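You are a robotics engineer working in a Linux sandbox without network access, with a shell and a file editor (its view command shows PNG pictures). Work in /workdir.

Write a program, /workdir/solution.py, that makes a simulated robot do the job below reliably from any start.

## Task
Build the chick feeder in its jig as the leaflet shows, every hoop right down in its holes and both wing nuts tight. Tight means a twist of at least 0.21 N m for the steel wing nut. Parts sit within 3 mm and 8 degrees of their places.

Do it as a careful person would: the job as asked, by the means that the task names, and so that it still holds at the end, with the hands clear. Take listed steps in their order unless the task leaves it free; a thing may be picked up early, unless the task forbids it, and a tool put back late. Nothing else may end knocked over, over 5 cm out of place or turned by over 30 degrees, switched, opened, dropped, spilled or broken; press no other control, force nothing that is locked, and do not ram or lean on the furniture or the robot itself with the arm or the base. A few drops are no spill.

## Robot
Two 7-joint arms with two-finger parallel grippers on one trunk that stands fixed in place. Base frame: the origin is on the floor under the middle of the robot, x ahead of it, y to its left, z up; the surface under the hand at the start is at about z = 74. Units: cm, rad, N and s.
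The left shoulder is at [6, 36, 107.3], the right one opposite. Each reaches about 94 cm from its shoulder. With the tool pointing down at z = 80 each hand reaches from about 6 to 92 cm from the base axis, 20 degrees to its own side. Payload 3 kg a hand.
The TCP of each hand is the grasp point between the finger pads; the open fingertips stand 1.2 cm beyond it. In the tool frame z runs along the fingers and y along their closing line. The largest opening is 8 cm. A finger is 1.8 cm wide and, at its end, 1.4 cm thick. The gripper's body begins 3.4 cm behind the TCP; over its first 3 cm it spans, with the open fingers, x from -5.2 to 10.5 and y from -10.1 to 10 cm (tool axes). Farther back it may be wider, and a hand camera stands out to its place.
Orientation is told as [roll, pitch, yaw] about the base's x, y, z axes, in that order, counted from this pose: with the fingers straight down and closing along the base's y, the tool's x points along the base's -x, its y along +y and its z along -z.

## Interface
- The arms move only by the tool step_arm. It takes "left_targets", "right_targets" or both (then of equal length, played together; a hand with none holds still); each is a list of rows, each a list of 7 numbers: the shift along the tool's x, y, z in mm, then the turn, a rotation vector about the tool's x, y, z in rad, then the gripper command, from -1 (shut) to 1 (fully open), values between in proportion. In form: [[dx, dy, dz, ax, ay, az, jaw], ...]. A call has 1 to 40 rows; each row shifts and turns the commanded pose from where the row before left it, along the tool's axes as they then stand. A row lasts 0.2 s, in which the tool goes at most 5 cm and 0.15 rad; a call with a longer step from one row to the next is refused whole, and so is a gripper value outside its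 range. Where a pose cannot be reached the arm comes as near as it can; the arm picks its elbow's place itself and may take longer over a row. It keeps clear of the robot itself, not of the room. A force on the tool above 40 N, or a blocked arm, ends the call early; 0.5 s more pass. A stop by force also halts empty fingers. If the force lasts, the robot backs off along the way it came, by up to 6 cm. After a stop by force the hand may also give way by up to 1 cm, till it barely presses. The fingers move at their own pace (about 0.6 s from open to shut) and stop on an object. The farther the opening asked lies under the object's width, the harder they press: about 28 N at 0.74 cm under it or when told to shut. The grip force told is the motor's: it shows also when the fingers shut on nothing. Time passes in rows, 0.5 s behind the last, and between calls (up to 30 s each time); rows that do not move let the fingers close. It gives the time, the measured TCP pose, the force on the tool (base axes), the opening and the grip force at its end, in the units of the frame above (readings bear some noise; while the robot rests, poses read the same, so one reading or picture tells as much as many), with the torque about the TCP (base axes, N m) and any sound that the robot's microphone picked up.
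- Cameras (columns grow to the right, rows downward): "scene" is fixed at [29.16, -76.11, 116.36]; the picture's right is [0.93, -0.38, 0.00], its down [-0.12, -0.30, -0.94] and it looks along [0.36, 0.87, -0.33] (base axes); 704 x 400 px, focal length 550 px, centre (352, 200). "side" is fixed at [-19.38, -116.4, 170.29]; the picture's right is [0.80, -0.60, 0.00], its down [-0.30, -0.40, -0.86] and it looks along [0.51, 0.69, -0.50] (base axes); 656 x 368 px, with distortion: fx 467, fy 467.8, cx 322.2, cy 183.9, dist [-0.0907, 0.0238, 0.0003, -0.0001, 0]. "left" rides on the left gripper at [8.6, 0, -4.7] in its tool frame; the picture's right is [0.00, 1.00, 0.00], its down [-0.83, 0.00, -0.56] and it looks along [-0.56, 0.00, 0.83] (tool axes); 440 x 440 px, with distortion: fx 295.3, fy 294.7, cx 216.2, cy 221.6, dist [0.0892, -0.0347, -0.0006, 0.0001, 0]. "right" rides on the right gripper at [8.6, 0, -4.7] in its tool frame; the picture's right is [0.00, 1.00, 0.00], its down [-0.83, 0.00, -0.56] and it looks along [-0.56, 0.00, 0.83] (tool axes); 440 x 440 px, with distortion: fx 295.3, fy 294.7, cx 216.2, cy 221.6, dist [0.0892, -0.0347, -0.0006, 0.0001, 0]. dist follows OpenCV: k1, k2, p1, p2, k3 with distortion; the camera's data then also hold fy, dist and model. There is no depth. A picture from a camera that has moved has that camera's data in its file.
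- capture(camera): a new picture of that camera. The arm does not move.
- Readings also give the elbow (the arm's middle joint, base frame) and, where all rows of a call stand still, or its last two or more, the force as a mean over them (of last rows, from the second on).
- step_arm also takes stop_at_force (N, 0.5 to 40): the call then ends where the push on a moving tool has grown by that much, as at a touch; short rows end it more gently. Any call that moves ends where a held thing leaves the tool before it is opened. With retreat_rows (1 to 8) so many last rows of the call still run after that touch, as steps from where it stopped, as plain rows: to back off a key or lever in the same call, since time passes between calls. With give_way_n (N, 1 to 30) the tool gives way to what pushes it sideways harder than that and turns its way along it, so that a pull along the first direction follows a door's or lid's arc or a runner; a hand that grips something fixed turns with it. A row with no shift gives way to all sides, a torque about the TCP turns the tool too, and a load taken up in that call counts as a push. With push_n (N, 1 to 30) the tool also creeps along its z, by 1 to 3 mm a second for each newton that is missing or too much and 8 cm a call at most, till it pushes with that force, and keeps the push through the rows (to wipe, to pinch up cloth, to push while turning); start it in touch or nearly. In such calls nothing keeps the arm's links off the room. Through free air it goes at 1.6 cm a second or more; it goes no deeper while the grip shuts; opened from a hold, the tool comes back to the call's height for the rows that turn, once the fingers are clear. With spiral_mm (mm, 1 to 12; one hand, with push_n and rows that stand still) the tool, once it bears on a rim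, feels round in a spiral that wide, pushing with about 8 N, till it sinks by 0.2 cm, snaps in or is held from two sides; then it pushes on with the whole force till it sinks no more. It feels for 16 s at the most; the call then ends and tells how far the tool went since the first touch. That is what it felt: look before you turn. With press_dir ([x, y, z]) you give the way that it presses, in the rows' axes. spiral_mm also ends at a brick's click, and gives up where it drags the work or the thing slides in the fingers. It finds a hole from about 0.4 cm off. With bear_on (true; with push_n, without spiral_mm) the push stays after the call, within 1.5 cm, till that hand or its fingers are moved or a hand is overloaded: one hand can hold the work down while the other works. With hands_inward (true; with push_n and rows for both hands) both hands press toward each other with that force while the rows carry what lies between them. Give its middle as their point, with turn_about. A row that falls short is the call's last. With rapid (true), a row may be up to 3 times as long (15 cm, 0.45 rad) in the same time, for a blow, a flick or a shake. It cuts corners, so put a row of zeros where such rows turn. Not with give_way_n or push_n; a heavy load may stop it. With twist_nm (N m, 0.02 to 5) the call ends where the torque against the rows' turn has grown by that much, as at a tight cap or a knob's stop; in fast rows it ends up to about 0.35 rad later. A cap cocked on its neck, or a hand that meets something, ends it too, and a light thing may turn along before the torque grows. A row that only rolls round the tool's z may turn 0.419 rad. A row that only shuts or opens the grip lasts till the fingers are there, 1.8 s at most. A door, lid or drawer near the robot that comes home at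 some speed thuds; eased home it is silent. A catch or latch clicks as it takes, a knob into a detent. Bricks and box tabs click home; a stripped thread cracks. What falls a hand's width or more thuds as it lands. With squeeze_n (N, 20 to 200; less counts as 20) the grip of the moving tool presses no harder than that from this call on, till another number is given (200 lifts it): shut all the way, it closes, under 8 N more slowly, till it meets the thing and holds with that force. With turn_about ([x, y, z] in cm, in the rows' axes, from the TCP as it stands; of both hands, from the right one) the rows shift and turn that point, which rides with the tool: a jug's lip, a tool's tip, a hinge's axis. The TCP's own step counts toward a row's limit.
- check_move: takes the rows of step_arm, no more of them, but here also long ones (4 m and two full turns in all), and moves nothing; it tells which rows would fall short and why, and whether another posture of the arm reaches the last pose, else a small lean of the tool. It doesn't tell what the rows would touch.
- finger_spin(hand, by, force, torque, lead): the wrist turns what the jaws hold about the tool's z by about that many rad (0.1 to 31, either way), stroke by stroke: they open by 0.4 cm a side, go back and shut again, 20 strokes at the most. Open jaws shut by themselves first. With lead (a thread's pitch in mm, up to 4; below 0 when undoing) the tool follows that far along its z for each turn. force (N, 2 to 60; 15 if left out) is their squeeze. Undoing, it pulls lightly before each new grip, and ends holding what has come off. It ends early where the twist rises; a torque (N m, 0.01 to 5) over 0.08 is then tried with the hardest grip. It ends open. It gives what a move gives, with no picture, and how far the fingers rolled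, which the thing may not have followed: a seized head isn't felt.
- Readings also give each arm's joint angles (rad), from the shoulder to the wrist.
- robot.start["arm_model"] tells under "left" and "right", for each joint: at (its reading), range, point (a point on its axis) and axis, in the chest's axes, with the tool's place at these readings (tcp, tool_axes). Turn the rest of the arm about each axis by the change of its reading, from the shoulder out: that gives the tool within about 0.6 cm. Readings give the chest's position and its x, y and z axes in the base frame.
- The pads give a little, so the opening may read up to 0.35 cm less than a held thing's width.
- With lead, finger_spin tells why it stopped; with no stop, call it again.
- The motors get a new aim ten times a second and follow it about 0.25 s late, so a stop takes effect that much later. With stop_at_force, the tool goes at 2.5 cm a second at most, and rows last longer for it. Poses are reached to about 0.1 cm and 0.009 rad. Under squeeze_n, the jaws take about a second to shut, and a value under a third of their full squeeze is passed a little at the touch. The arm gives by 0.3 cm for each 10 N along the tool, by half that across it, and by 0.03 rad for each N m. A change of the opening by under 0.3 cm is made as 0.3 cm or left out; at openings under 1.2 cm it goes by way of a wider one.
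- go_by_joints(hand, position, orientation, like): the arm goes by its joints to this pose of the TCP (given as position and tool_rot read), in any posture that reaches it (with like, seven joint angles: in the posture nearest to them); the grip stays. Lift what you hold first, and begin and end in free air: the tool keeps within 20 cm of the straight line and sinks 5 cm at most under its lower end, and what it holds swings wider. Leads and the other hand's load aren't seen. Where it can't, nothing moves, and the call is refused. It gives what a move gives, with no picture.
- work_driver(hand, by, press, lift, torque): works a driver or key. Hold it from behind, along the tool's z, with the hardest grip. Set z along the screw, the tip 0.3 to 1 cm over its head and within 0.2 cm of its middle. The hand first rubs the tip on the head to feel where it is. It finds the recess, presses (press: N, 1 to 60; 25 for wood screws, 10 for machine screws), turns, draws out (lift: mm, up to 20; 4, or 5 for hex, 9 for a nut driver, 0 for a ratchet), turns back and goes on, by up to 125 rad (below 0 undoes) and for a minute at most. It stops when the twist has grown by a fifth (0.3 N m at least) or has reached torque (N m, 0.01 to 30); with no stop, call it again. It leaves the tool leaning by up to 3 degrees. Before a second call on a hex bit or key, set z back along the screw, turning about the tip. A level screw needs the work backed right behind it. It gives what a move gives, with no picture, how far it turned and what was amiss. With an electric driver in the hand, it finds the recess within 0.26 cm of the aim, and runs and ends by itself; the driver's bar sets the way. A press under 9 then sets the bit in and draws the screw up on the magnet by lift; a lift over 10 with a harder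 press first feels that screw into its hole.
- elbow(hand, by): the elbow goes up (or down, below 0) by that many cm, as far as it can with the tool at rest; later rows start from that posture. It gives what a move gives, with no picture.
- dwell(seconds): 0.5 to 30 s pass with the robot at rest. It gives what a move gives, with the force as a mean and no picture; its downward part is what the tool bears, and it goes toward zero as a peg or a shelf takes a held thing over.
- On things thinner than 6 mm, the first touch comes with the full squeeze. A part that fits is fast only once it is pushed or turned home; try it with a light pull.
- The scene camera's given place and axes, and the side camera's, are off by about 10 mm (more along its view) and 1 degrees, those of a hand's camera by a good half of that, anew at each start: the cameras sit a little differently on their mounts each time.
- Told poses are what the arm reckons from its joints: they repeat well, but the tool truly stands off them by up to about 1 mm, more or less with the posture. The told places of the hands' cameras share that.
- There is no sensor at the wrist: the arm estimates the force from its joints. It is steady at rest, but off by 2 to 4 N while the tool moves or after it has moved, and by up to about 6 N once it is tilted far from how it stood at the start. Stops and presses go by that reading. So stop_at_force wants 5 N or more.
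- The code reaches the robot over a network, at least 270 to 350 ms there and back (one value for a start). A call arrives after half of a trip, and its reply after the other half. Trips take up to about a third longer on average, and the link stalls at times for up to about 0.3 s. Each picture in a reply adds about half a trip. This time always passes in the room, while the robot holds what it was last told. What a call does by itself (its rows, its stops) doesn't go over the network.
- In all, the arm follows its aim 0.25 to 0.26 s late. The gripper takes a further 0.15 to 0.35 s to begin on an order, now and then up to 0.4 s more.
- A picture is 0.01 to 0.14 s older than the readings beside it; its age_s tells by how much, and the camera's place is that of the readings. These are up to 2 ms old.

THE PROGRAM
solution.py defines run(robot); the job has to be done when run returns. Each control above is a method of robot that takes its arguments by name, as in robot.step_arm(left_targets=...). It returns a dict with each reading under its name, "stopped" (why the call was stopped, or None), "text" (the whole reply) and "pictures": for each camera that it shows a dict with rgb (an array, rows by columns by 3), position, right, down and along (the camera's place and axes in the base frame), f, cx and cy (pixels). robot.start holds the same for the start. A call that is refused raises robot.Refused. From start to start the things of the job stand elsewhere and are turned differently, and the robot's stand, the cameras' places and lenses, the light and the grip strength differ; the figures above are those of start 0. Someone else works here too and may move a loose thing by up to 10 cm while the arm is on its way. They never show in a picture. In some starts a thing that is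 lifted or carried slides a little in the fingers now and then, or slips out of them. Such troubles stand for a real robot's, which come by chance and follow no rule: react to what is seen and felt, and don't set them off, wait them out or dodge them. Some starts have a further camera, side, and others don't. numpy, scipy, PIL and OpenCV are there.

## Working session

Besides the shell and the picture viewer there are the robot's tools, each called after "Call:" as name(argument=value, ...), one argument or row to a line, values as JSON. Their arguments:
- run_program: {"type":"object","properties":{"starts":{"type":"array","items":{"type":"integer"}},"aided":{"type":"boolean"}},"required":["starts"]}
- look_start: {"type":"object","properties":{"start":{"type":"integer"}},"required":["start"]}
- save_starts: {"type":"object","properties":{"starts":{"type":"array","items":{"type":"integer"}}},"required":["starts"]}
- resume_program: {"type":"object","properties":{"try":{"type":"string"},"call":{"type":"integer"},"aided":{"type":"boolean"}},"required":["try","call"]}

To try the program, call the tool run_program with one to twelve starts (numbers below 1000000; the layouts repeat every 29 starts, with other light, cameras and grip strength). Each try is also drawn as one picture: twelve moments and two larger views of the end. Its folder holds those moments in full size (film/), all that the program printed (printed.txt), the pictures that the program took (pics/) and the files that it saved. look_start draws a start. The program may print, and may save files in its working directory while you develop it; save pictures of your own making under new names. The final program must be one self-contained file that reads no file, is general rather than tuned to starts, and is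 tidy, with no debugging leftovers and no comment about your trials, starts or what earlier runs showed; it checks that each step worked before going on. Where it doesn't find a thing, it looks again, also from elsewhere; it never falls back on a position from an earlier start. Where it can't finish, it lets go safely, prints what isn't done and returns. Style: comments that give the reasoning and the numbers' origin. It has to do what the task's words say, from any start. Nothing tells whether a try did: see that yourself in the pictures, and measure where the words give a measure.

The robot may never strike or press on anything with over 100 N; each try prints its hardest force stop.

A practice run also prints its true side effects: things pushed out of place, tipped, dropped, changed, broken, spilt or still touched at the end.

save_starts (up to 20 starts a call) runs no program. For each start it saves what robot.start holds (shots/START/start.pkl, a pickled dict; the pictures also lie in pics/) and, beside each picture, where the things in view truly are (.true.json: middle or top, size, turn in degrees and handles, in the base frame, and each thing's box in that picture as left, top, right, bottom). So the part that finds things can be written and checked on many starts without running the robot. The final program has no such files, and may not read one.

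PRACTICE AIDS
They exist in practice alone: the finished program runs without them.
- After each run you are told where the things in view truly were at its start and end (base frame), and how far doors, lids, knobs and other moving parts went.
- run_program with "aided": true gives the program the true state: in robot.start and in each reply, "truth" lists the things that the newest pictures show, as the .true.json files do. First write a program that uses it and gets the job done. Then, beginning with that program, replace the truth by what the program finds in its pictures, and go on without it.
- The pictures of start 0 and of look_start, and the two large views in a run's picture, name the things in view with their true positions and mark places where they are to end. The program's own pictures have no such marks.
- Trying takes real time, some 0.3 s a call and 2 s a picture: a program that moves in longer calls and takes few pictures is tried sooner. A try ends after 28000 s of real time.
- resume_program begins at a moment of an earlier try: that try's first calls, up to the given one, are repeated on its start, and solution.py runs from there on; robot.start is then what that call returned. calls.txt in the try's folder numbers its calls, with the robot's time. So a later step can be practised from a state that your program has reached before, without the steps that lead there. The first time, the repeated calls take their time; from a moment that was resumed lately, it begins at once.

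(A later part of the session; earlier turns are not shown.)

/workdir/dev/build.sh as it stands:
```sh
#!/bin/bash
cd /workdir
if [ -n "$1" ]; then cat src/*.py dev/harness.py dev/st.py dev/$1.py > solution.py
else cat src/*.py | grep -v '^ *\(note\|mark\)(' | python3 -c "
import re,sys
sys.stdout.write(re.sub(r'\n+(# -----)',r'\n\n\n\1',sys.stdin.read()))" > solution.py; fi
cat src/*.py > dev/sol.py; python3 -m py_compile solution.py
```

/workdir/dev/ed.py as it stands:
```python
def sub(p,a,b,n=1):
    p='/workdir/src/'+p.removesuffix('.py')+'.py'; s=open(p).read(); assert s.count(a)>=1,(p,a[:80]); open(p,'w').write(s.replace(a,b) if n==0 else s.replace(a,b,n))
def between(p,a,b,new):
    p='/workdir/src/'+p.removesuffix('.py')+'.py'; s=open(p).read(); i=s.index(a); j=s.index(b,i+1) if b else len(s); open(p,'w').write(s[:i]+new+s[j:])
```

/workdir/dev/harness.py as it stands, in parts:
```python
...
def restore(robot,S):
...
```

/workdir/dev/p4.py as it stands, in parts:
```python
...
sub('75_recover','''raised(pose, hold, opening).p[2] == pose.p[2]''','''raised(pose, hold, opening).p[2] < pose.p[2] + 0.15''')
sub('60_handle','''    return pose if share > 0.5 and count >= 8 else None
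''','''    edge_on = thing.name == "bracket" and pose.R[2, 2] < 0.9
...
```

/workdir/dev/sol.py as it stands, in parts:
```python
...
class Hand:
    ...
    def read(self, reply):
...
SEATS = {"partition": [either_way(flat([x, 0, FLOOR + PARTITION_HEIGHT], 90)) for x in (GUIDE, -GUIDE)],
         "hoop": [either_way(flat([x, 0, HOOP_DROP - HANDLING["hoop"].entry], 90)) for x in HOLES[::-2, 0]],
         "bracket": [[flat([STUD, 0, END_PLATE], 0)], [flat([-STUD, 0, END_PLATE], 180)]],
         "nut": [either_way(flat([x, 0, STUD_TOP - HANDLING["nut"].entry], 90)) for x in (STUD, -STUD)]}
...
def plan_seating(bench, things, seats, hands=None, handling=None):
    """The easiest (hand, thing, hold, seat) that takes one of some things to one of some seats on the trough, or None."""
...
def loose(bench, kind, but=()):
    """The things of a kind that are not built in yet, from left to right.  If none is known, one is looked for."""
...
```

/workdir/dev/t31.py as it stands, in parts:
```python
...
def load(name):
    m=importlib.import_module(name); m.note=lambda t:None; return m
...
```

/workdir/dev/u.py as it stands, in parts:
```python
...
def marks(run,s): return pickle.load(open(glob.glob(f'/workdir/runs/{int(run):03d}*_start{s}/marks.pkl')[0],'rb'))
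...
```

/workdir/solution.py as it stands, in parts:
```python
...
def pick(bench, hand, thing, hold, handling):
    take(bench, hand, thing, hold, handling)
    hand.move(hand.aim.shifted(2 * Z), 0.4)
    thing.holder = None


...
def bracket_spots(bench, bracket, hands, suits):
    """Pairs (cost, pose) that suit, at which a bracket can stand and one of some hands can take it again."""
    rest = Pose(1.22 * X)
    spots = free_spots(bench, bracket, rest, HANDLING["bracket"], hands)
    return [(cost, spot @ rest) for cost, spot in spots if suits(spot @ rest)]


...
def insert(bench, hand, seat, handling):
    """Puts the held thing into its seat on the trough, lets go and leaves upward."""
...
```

```bash
cd /workdir; for s in 3 2; do echo == $s; awk '/out of the hand/{print; exit} {print}' runs/069_start$s/notes.txt | grep -v "refit\|STOP\|trough \|hold \|probe\|home \|study \|ground\|set down" | cut -c1-150 | tail -42; done
```

```text
== 3
 102 #26   right [ 71.9 -19.1  74.7] [-0.02  1.    0.  ] level 0.01 [([71.9, -19.2, 74.7], 90)]
 102 #26 plan nut move right 6.4 960 to [ 45. -20.  75.] 0
 133 #29 grip 2.84
 156 #31   right [ 44.8 -20.6  74.6] [0.32 0.95 0.  ] level 0.01 [([44.8, -20.6, 74.7], 90)]
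 156 #31 plan nut move right 5.8 1 to [50.  0. 75.] 61
 172 #34 grip 2.87
 201 #36   right [49.4  0.6 75. ] [0. 0. 1.] level 0.01 [([49.5, 0.6, 75.0], 0)]
 210 #38   right [ 81.7 -26.7  74.7] [-0.01  1.    0.  ] level 0.01 [([81.8, -26.7, 74.7], 90)]
 210 #38 plan nut move right 5.4 1 to [ 40. -21.  75.] -136
 230 #41 grip 3.0
 253 #43   right [ 40.5 -21.7  74.9] [0. 0. 1.] level 0.01 [([40.6, -21.6, 75.0], 0)]
 253 #43 plan bracket ('right', np.float64(2.7), array([45.6, -8.9, 74. ]))
 267 #46 grip 0.17
 290 #49 inspect bracket 0.81 [-0.01  0.07 -0.11] [0.1 0.7 2.7] [([63.9, 8.4, 81.7], 90.0, 0)]
 290 #49 straighten bracket
 290 #49 plan bracket ('left', np.float64(2.2), array([63.9,  9.6, 75.4]))
 309 #52 grip 0.17
 323 #54 inspect bracket 0.82 [-0.03  0.04 -0.08] [-0.1  0.7  2.9] [([63.9, 8.4, 81.7], 90.0, 0)]
 323 #54 straighten bracket
 323 #54 plan bracket ('left', np.float64(2.2), array([64. ,  9.5, 75.4]))
 342 #57 grip 0.17
 357 #59 inspect bracket 0.79 [-0.02  0.04 -0.08] [0.2 0.6 3.6] [([63.9, 8.4, 81.7], 90.0, 0)]
 357 #59 straighten bracket
 357 #59 plan bracket ('left', np.float64(2.2), array([64. ,  9.5, 75.4]))
 376 #62 grip 0.17
 383 #63 plan bracket ('right', np.float64(2.4), array([ 75.2, -10.4,  74. ]))
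 400 #66 grip 0.17
 422 #69 inspect bracket 0.84 [-0.07 -0.    0.07] [-0.4  0.3 -0.4] [([64.0, -22.3, 81.7], -90.0, 0)]
 429 #71   right [49.4  0.6 75. ] [0. 0. 1.] level -0.00 [([49.5, 0.6, 75.0], 0)]
 429 #71 plan nut None
 429 #71 MISHAP the nut is out of the hand's reach
== 2
 100 #26   right [68.3 -7.4 74.8] [-0.03  1.    0.  ] level 0.04 [([68.3, -7.5, 74.7], 90)]
 100 #26 plan nut move right 9.7 960 to [41.  8. 75.] -45
 137 #29 grip 2.7
 158 #31   right [40.5  7.1 74.7] [-0.36  0.93  0.  ] level 0.04 [([40.5, 7.1, 74.7], 90)]
 158 #31 plan nut move left 2.8 1 to [40.  7. 75.] 117
 180 #34 grip 2.78
 211 #36   left [38.9  6.4 74.9] [0. 0. 1.] level -0.04 [([38.9, 6.4, 75.0], 0)]
 220 #38   right [ 71.9 -15.4  75. ] [0. 0. 1.] level 0.04 [([71.9, -15.5, 75.0], 0)]
 220 #38 plan nut move right 4.1 960 to [ 58. -35.  74.] -45
 248 #41 grip 2.98
 270 #43   right [ 57.9 -35.   74.9] [0. 0. 1.] level 0.04 [([57.9, -35.0, 75.0], 0)]
 270 #43 plan bracket ('right', np.float64(2.3), array([ 43.4, -11.5,  74. ]))
 295 #46 grip 0.18
 318 #49 inspect bracket 0.85 [-0.05  0.03  0.06] [1.2 0.4 0.2] [([59.0, 13.4, 81.7], 90.0, 0)]
 318 #49 plan bracket ('right', np.float64(3.5), array([ 37.1, -24.9,  74. ]))
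 333 #52 grip 0.18
 338 #52 P the bracket slipped out of the jaws: looking again
 338 #52 MISHAP the bracket slipped out of the jaws
 350 #56 seek [(np.float64(0.8), 58, -25, 75), (np.float64(0.8), 58, -25, 75), (np.float64(0.8), 58, -25, 75), (np.float64(0.8), 58, -25, 75)]
 372 #59 seek [(np.float64(0.91), 58, -25, 75), (np.float64(0.91), 58, -25, 75), (np.float64(0.91), 58, -25, 75), (np.float64(0.91), 58, -25, 75)]
 372 #59 fallen bracket 0.91 (array([ 58.3, -25.2,  75.1]), array([ 1.  , -0.01,  0.  ])) [([60.1, -25.3, 77.0], 148.0, 90)]
 372 #59 regrip right 13.1 rank 2 open 2.6 at [0.9 1.2 0.1] z [-0.    0.51 -0.86] -> [ 0.   -0.87 -0.5 ] [ 36. -32.  76.] [0. 1. 0.]
 429 #62 grip 0.18
 458 #66 seek [(np.float64(0.87), 40, -35, 76), (np.float64(0.87), 40, -35, 76), (np.float64(0.87), 40, -35, 76), (np.float64(0.87), 40, -35, 76)]
 478 #69 seek [(np.float64(0.89), 40, -35, 76), (np.float64(0.89), 40, -35, 76), (np.float64(0.89), 40, -35, 76), (np.float64(0.89), 40, -35, 76)]
 478 #69 fallen bracket 0.89 (array([ 40. , -34.9,  76. ]), array([-0.,  1.,  0.])) [([41.8, -33.0, 76.0], 90.0, 90)]
 478 #69 regrip right 2.1 rank 1 open 2.6 at [-4.2  1.3  5.5] z [-0.5   0.   -0.87] -> [-0.87  0.   -0.5 ] [ 40. -38.  74.] [0. 0. 1.]
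 531 #72 grip 0.18
 570 #76 seek [(np.float64(0.91), 40, -35, 78), (np.float64(0.91), 40, -35, 78), (np.float64(0.91), 40, -35, 78), (np.float64(0.91), 40, -35, 78)]
 590 #79 seek [(np.float64(0.91), 40, -35, 78), (np.float64(0.91), 40, -35, 78), (np.float64(0.91), 40, -35, 78), (np.float64(0.91), 40, -35, 78)]
 590 #79 fallen bracket 0.91 (array([ 40. , -35. ,  78.3]), array([-0.01,  0.  ,  1.  ])) [([39.9, -37.0, 80.2], -90.0, 0)]
 590 #79 plan bracket ('right', np.float64(1.9), array([ 40. , -38.2,  73.9]))
 612 #82 grip 0.18
 634 #85 inspect bracket 0.85 [-0.11 -0.04  0.01] [-1.3  0.8  0.6] [([59.0, -17.3, 81.7], -90.0, 0)]
 655 #90 comb 10 [np.float64(0.07), np.float64(0.13), np.float64(0.13), np.float64(0.08), np.float64(0.05), np.float64(0.11), np.float64(0.09), np.flo
 655 #90 MISHAP the nut is not where it seemed to be
 693 #96   left [36.8  0.7 74.9] [0. 0. 1.] level -0.04 [([36.8, 0.7, 75.0], 0)]
 701 #98   left [36.8  0.7 74.9] [0. 0. 1.] level -0.04 [([36.8, 0.7, 75.0], 0)]
 701 #98 plan nut None
 701 #98 MISHAP the nut is out of the hand's reach
```

```bash
cd /workdir && cat > dev/cover7.py <<'E'
import sys,pickle,time,numpy as np
exec(open('/workdir/dev/sol.py').read()+open('/workdir/dev/harness.py').read())
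class R:
    start={s+k:v for s in('left','right') for k,v in (('_tool_rot',[0,0,0]),('_position',[50,0,100]),('_joint angles',[0]*7),('_ft_force',[0]*3),('_moment',[0]*3),('_opening',8))}
    start['time_s']=0
for s in (2,3):
    M=pickle.load(open(f'/workdir/runs/069_start{s}/marks.pkl','rb'))
    S=[m for m in M if m['label']=='step' and m['t']<(702 if s==2 else 425)][-1]; B=restore(R,S); nut=loose(B,'nut')[0]
    print(s,nut.pose.p,'with partitions in their block',bool(plan_seating(B,[nut],SEATS['nut'][0],[B.left])),end=' ')
    B.things=[t for t in B.things if t.name!='partition']
    print('without',bool(plan_seating(B,[nut],SEATS['nut'][0],[B.left])))
E
python3 dev/cover7.py; grep -h "STOP" runs/069_start*/notes.txt | grep -v "as was asked" | cut -c1-200
```

```text
2 [ 57.913 -34.998  74.041] with partitions in their block False without False
3 [49.418  0.63  73.997] with partitions in their block False without True
 252 #45 STOP stopped in row 1 (right hand): the force on the tool passed its limit at 40 N (the readings are from after the [ 45.18 -27.93  75.26] F[ 0.4  0.7 -0.3]
 299 #50 STOP stopped in row 4 (right hand): the held thing left the tool; the commanded pose is now the measured one [ 45.15 -28.05  76.54] F[ 1.2  1.  -1.8]
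 692 #93 STOP stopped in row 12 (left hand): the held thing left the tool; the commanded pose is now the measured one [58.98 11.06 94.5 ] F[0.6 0.2 0.5]
 338 #52 STOP stopped in row 10 (right hand): the held thing left the tool; the commanded pose is now the measured one [ 47.02 -22.93  97.41] F[1.1 1.1 1.7]
1029 #136 STOP stopped in row 9 (right hand): the force on the tool passed its limit at 40 N (the readings are from after the [ 39.79 -21.46  75.24] F[ 2.6  0.7 -1.3]
 972 #121 STOP stopped in row 1 (right hand): the force on the tool passed its limit at 40 N (the readings are from after the [ 56.01 -20.79  77.64] F[ 0.6 -0.7  0.9]
```

```bash
cd /workdir && sed -i "s/(702 if s==2/(700 if s==2/" dev/cover7.py && python3 dev/cover7.py; grep -B8 -A6 "passed its limit" runs/069_start9/notes.txt | cut -c1-170;  grep -B6 -A3 "passed its limit" runs/069_start2/notes.txt | cut -c1-170
```

```text
2 [36.829  0.701 73.951] with partitions in their block False without True
3 [49.418  0.63  73.997] with partitions in their block False without True
 883 #115 grip 0.15
 899 #115 set down 0 of 34
 910 #115 STOP stopped in row 7 (right hand): the force on the tool changed by as much as was asked; the commanded pose now l [ 58.07 -39.01  84.75] F[-1.9 -0.5  0.9]
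 930 #118 comb 39 [np.float64(0.76), np.float64(0.78), np.float64(0.77), np.float64(0.76), np.float64(0.6), np.float64(0.76), np.float64(0.62), np.float64(0.63), np.float
 930 #118   right [ 55.7 -20.9  76. ] [-0.22  0.96 -0.16] level 1.36 [([55.7, -20.9, 76.2], 90)]
 930 #118 plan nut move right 11.4 725 to [ 46. -22.  75.] -135
 965 #120 refit nut 0.63 99 moved [-0.05  0.01 -0.01] 2.3
 970 #121 refit nut 0.71 78 moved [-0.02 -0.   -0.02] 4.3
 972 #121 STOP stopped in row 1 (right hand): the force on the tool passed its limit at 40 N (the readings are from after the [ 56.01 -20.79  77.64] F[ 0.6 -0.7  0.9]
 972 #121 grip 0.0
 974 #121 MISHAP the nut was not between the jaws
 999 #128 comb 33 [np.float64(0.75), np.float64(0.68), np.float64(0.75), np.float64(0.62), np.float64(0.61), np.float64(0.76), np.float64(0.77), np.float64(0.66), np.floa
1028 #131 comb 33 [np.float64(0.72), np.float64(0.65), np.float64(0.73), np.float64(0.6), np.float64(0.65), np.float64(0.72), np.float64(0.62), np.float64(0.57), np.float
1028 #131   right [ 55.6 -21.7  76. ] [ 0.32  0.95 -0.01] level 1.33 [([55.7, -21.8, 76.2], 90)]
1051 #134 comb 34 [np.float64(0.72), np.float64(0.63), np.float64(0.72), np.float64(0.52), np.float64(0.59), np.float64(0.54), np.float64(0.69), np.float64(0.59), np.floa
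 988 #131 set down 0 of 40
1012 #133 study [0.52, 0.52, 1.04, 1.04, 0.76, 0.64, 1.06, 1.04, 0.84, 0.77]
1012 #133   right [ 40.2 -21.4  74.7] [-0.3   0.95  0.  ] level 0.04 [([40.2, -21.5, 74.7], 90)]
1012 #133 plan nut move right 2.5 1 to [ 40. -20.  75.] -15
1021 #135 refit nut 0.89 120 moved [-0.1  -0.05  0.01] 2.6
1026 #136 refit nut 0.89 105 moved [ 0.02 -0.01 -0.03] 0.8
1029 #136 STOP stopped in row 9 (right hand): the force on the tool passed its limit at 40 N (the readings are from after the [ 39.79 -21.46  75.24] F[ 2.6  0.7 -1.3]
1029 #136 ground -0.15 [ 2.6  0.7 -1.3]
1031 #136 grip 2.9
1032 #136 set down 0 of 29
```

```bash
cd /workdir; rm -rf src_v12 && cp -r src src_v12 && bash dev/build.sh && python3 dev/lint.py; awk 'length>130{print FILENAME": "FNR": "length}' solution.py; grep -n "note(\|mark(\|truth\|pickle\|open(" solution.py; diff dev/final_v2.py solution.py | grep '^>' | cut -c3-
```

```text
2634 lines; over 130: []
from dataclasses import dataclass, replace
        """With the wrist near the shoulder's axis, the first and third joints wind up; or the wrist has flipped over."""
        return abs(self.joints[2]) > 1.0 or abs(self.joints[4]) > 2.0
        if abs(self.joints[2]) < 0.4 and not self.twisted:
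UPRIGHT, FOOT_END, SLOT_BOTTOM, BRACKET_HEIGHT = -4.17, 1.83, 10.9, 12.4
                       cuboid([UPRIGHT - 0.1, -2, 0], [FOOT_END, 2, 0.2]), ring(0.2 * Z, 0.35, lambda out: (Z, Z))),
               [([UPRIGHT - 0.1, -2, 0], [FOOT_END, 2, 0.2]), ([UPRIGHT - 0.1, -2, 0], [UPRIGHT + 0.1, 2, SLOT_BOTTOM]),
FLOOR, END_PLATE, RAIL, STUD_TOP = -3.68, -3.85, -3.15, -2.15
                ([-20.6, 5.1, -RIM], [20.6, 6.6, RAIL]), ([19.1, -6.6, -RIM], [20.6, 6.6, RAIL]),
        jaw = hand.jaw
        if jaw > hand.opening + 0.5 and self.room(hand, [hand.aim], jaw, self.cloud()) < 0:
            hand.jaw = hand.opening      # the jaws open only once they are out of this narrow place
            stopped = hand.follow(path) if path else "there is no free way"
                if hand.jaw != jaw:
                    hand.grip(jaw)
            if path:
                hand.retrace(path)
        path = self.route(hand, goal)
        return bool(path) and hand.can_follow(path)
        """Poses on a free way to a goal: up, across and down, no higher than it has to.  None if there is no such way."""
            return None
          "bracket": [[[UPRIGHT, y, 0], end] for y in (-2, 2) for end in ([UPRIGHT, y, 11], [FOOT_END, y, 0])],
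    short: float = 0.0                   # how far over its seat it is let go
def plan_seating(bench, things, seats, hands=None, handling=None):
    handling = handling or HANDLING[things[0].name]
    trough = bench.trough.pose.shifted(handling.short * Z)
    choice = plan(bench, things, handling, [(0, trough @ seat) for seat in seats], hands)
    return choice and (*choice[1:4], trough.inv() @ choice[4])
def bracket_spots(bench, bracket, hands, suits):
    """Pairs (cost, pose) that suit, at which a bracket can stand and one of some hands can take it again."""
    rest = Pose(1.22 * X)
    spots = free_spots(bench, bracket, rest, HANDLING["bracket"], hands)
    return [(cost, spot @ rest) for cost, spot in spots if suits(spot @ rest)]


    """Stands a bracket at one of those.  False if it cannot."""
    handling, targets = HANDLING["bracket"], bracket_spots(bench, bracket, hands, suits)
    thing, goal = hand.held, seat.shifted(handling.short * Z)
        bench.travel(hand, hand.trough @ goal.shifted((handling.entry + 0.4) * Z + seat.R @ handling.lead) @ hand.hold.inv())
        if feel_in(bench, hand, goal, handling, watcher):
ROOMY_TO_NARROW = (ANY_WAY, 4.2), (LAST_WAYS, 3.7), (LAST_WAYS, 2.8), (LAST_WAYS, 3.0, RAIL - END_PLATE)

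def off_the_bench(rest, ways, opening=4.2, over=0.0):
    """How to take a resting nut in some ways (yaw, pitch, aside): midway between the points that the pads will meet.
    over: how much higher the fingertips stay.  Only their lowest corners then meet the nut, on top of its body.
    """
    points = points[points[:, 2] > 1.3 * over - 0.01]
        if over:
            middle -= down(yaw, pitch) @ [-0.9 * np.sign(pitch), 0, 0.9]
        height = pad_height(pitch) + max(0.3 * upright, over)
    return Handling(found, opening, (0.7 if over else 1.0 if len(ways) > 1 else 2.5, 3.3), grounded=not upright and not over)


def plan_beside_studs(bench, nut, handling, targets):
    """(choice, handling, targets) with no stud in the jaws' way, or None: by a stud they would lift the trough."""
    studs = nut.pose.inv()(bench.trough.pose([[x, 0, STUD_TOP - down_by] for x in (STUD, -STUD) for down_by in (0, 0.6, 1.2)]))
    low, high, _ = hand_boxes(handling.opening)
    swept = (high[:1] * [-1, -1, 0] + low[:1] * Z), high[:1]
    handling = replace(handling, grips=[grip for grip in handling.grips if box_gaps(grip[1](studs), *swept)[0] > 0.4])
    choice = plan(bench, [nut], handling, targets)
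    return choice and (choice, handling, targets)
def take_bracket_off(bench, nut):
    """Sets aside the bracket on or by whose foot a nut has fallen, tipping that onto the bench.  False if there is none."""
    bracket = min((t for t in bench.things if t.name == "bracket"), key=lambda t: norm(t.pose.p - nut.middle))
    fastened = any(t.name == "nut" and t.seat is not None and norm(t.pose.p - bracket.pose.p) < 2 for t in bench.things)
    along, across, _ = bracket.pose.inv()(nut.middle)
    on_foot = UPRIGHT < along < FOOT_END and abs(across) < 2.3
    if fastened or not on_foot and (bracket.seat is None or np.hypot(along, across) > 8):
        return False
    # The foot's outer edge, 1 cm over the bench, is the hinge; the hand rolls by 46 degrees at the most.
    handling, level = HANDLING["bracket"], Pose([-FOOT_END, 0, 1])
    tipped = level.turned(Y, 45, 1 * Z)
    targets = [(cost, spot @ tipped) for cost, spot in free_spots(bench, bracket, tipped, handling, bench.hands)]
    choice = plan(bench, [bracket], handling, targets)
    if choice is None:
        return False
    _, hand, _, hold, target = choice
    spot = target @ tipped.inv()
    pick(bench, hand, bracket, hold, handling)
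    bracket.seat = None
    if on_foot:
        nut.pose = spot.shifted(2 * spot.R[:, 0]) @ LYING
    hand.move(hand.aim.shifted(bracket.pose.R @ handling.lead), 0.6)
    bench.travel(hand, spot @ level.shifted(3 * Z) @ hand.hold.inv())
    hand.follow([spot @ level.turned(Y, angle, 1 * Z) @ hand.hold.inv() for angle in range(0, 46, 5)], stop_at_force=10)
    hand.move(hand.aim.shifted(6 * Z), 0.6)
    clear = lambda pose: min(norm(pose.p - spot.p), norm(pose.p - nut.middle) - 3) > 12
    set_down(bench, hand, hold, bracket_spots(bench, bracket, [hand], clear), handling.opening)
    return True


def plan_turning_up(bench, nut, rest, spots):
    """The easiest (choice, handling, targets) that stands a lying nut up at one of some spots, or None if all are hard."""
    plans = []
    for take, leave in TURN_UP["base up" if rest.R[2, 2] < -0.2 else "rolled" if abs(rest.R[2, 0]) > 0.12 else "level"]:
        handling = off_the_bench(rest, [(90, take, 0)])
        release = raised(resting(turn(X, take - leave) @ rest.R), handling.grips[0][1], handling.opening)
        targets = [(cost + (leave - 56) / 3, spot @ release) for cost, spot in spots]
        plans.append(plan_beside_studs(bench, nut, handling, targets))
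    return min((found for found in plans if found and found[0][0] < 15), key=lambda found: found[0][0], default=None)


        rest = study_nut(bench, nut)
        handy = (upright and not on_feeder(bench, nut.middle)
                 and ease(bench, nut.pose, HANDLING["nut"], [hand], beside_feeder(bench, nut)) < 2.5)
        move = None if upright else plan_turning_up(bench, nut, rest, free_spots(bench, nut, *to_stud, otherwise=6))
        if move is None:
            moves = (plan_beside_studs(bench, nut, off_the_bench(rest, *way), targets) for way in ROOMY_TO_NARROW)
            move = next(moves)
            # A narrow grip beside a bracket may knock that off its stud.
            if (move is None or move[0][0] > 12) and take_bracket_off(bench, nut):
                continue
            move = move or next(filter(None, moves), None)
        if move:
            relocate(bench, *move)
        elif not make_room(bench, nut):
            break
    for empty in empty_seats(bench, "bracket"):   # it has had to come off for the nut's sake
        build_in(bench, "bracket", empty)
# A partition that lies flat is pinched by its side edges, with the pads' lowest corners 5 mm from its top.  The hand takes it
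# pitched by up to 48 degrees, where the box on its back nears the bench, and pitches back by a right angle to bring it upright.
# It is let go 1.4 cm over its seat, well into the guides, as the open fingers are wider than the trough.
BY_EDGES = Handling([grip_at(-0.5 * Z - down(90, pitch) @ [-0.9, 0, 0.9], 90, pitch) for pitch in (-42, -47)],
                    6.6, (5.0, 5.6), -FLOOR - 1.4, True, grounded=True, short=1.4)
FLAT = resting_on(PARTITION, turn(X, -90))
BY_ANY_EDGES = Handling([grip_at(aside * heading(yaw) + (pad_height(pitch) - 0.07) * Z, yaw, pitch, abs(aside), FLAT)
                         for yaw, pitch, aside in itertools.product(range(0, 360, 90), (0, 15, -15), (0, 1.3, -1.3))],
                        6.4, (4.4, 5.6), grounded=True)


def plan_pinch(bench, partition, seats):
    """As plan_seating(), for a partition that lies flat.  If need be, that is first moved to where there is room."""
    def seating(thing):
        return plan_seating(bench, [thing], seats, handling=BY_EDGES)

    if partition.pose.R[2, 1] > 0:       # its two faces are alike, and so are its top and bottom
        partition.pose = partition.pose @ flat([0, 0, 0], 180)
    if not seating(partition):
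        partition.pose = partition.pose @ Pose([0, 0, -PARTITION_HEIGHT], turn(Y, 180))
    if not seating(partition):
        targets = [(cost, spot @ FLAT) for cost, spot in free_spots(bench, partition, FLAT, BY_EDGES, bench.hands)
                   if seating(Thing("partition", PARTITION, spot @ FLAT))]
        choice = plan(bench, [partition], BY_ANY_EDGES, targets)
        if choice:
            relocate(bench, choice, BY_ANY_EDGES, targets)
    return seating(partition)


    if choice is None and kind == "partition":
        handling, choice = BY_EDGES, plan_pinch(bench, things[0], seats)
```

```bash
cd /workdir && python3 - <<'E'
import sys; sys.path.insert(0,'dev')
from ed import *
sub('70_nuts','''    pick(bench, hand, bracket, hold, handling)
    bracket.seat = None
''','''    bracket.seat = None
    pick(bench, hand, bracket, hold, handling)
''')
sub('70_nuts','''    swept = (high[:1] * [-1, -1, 0] + low[:1] * Z), high[:1]
''','''    swept = (high[:1] * [-1, -1, 0] + low[:1] * Z), high[:1]   # both fingertips and the gap between them
''')
sub('60_handle','''    """Stands a bracket at one of those.  False if it cannot."""''','''    """Stands a bracket at the easiest of its bracket_spots().  False if it cannot."""''')
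E
rm -rf src_v12 && cp -r src src_v12 && bash dev/build.sh && python3 dev/lint.py && cp solution.py dev/final_v3.py; md5sum solution.py
```

```text
2634 lines; over 130: []
586dc0d1c43b32d1cf8c747e348a4f48  solution.py
```

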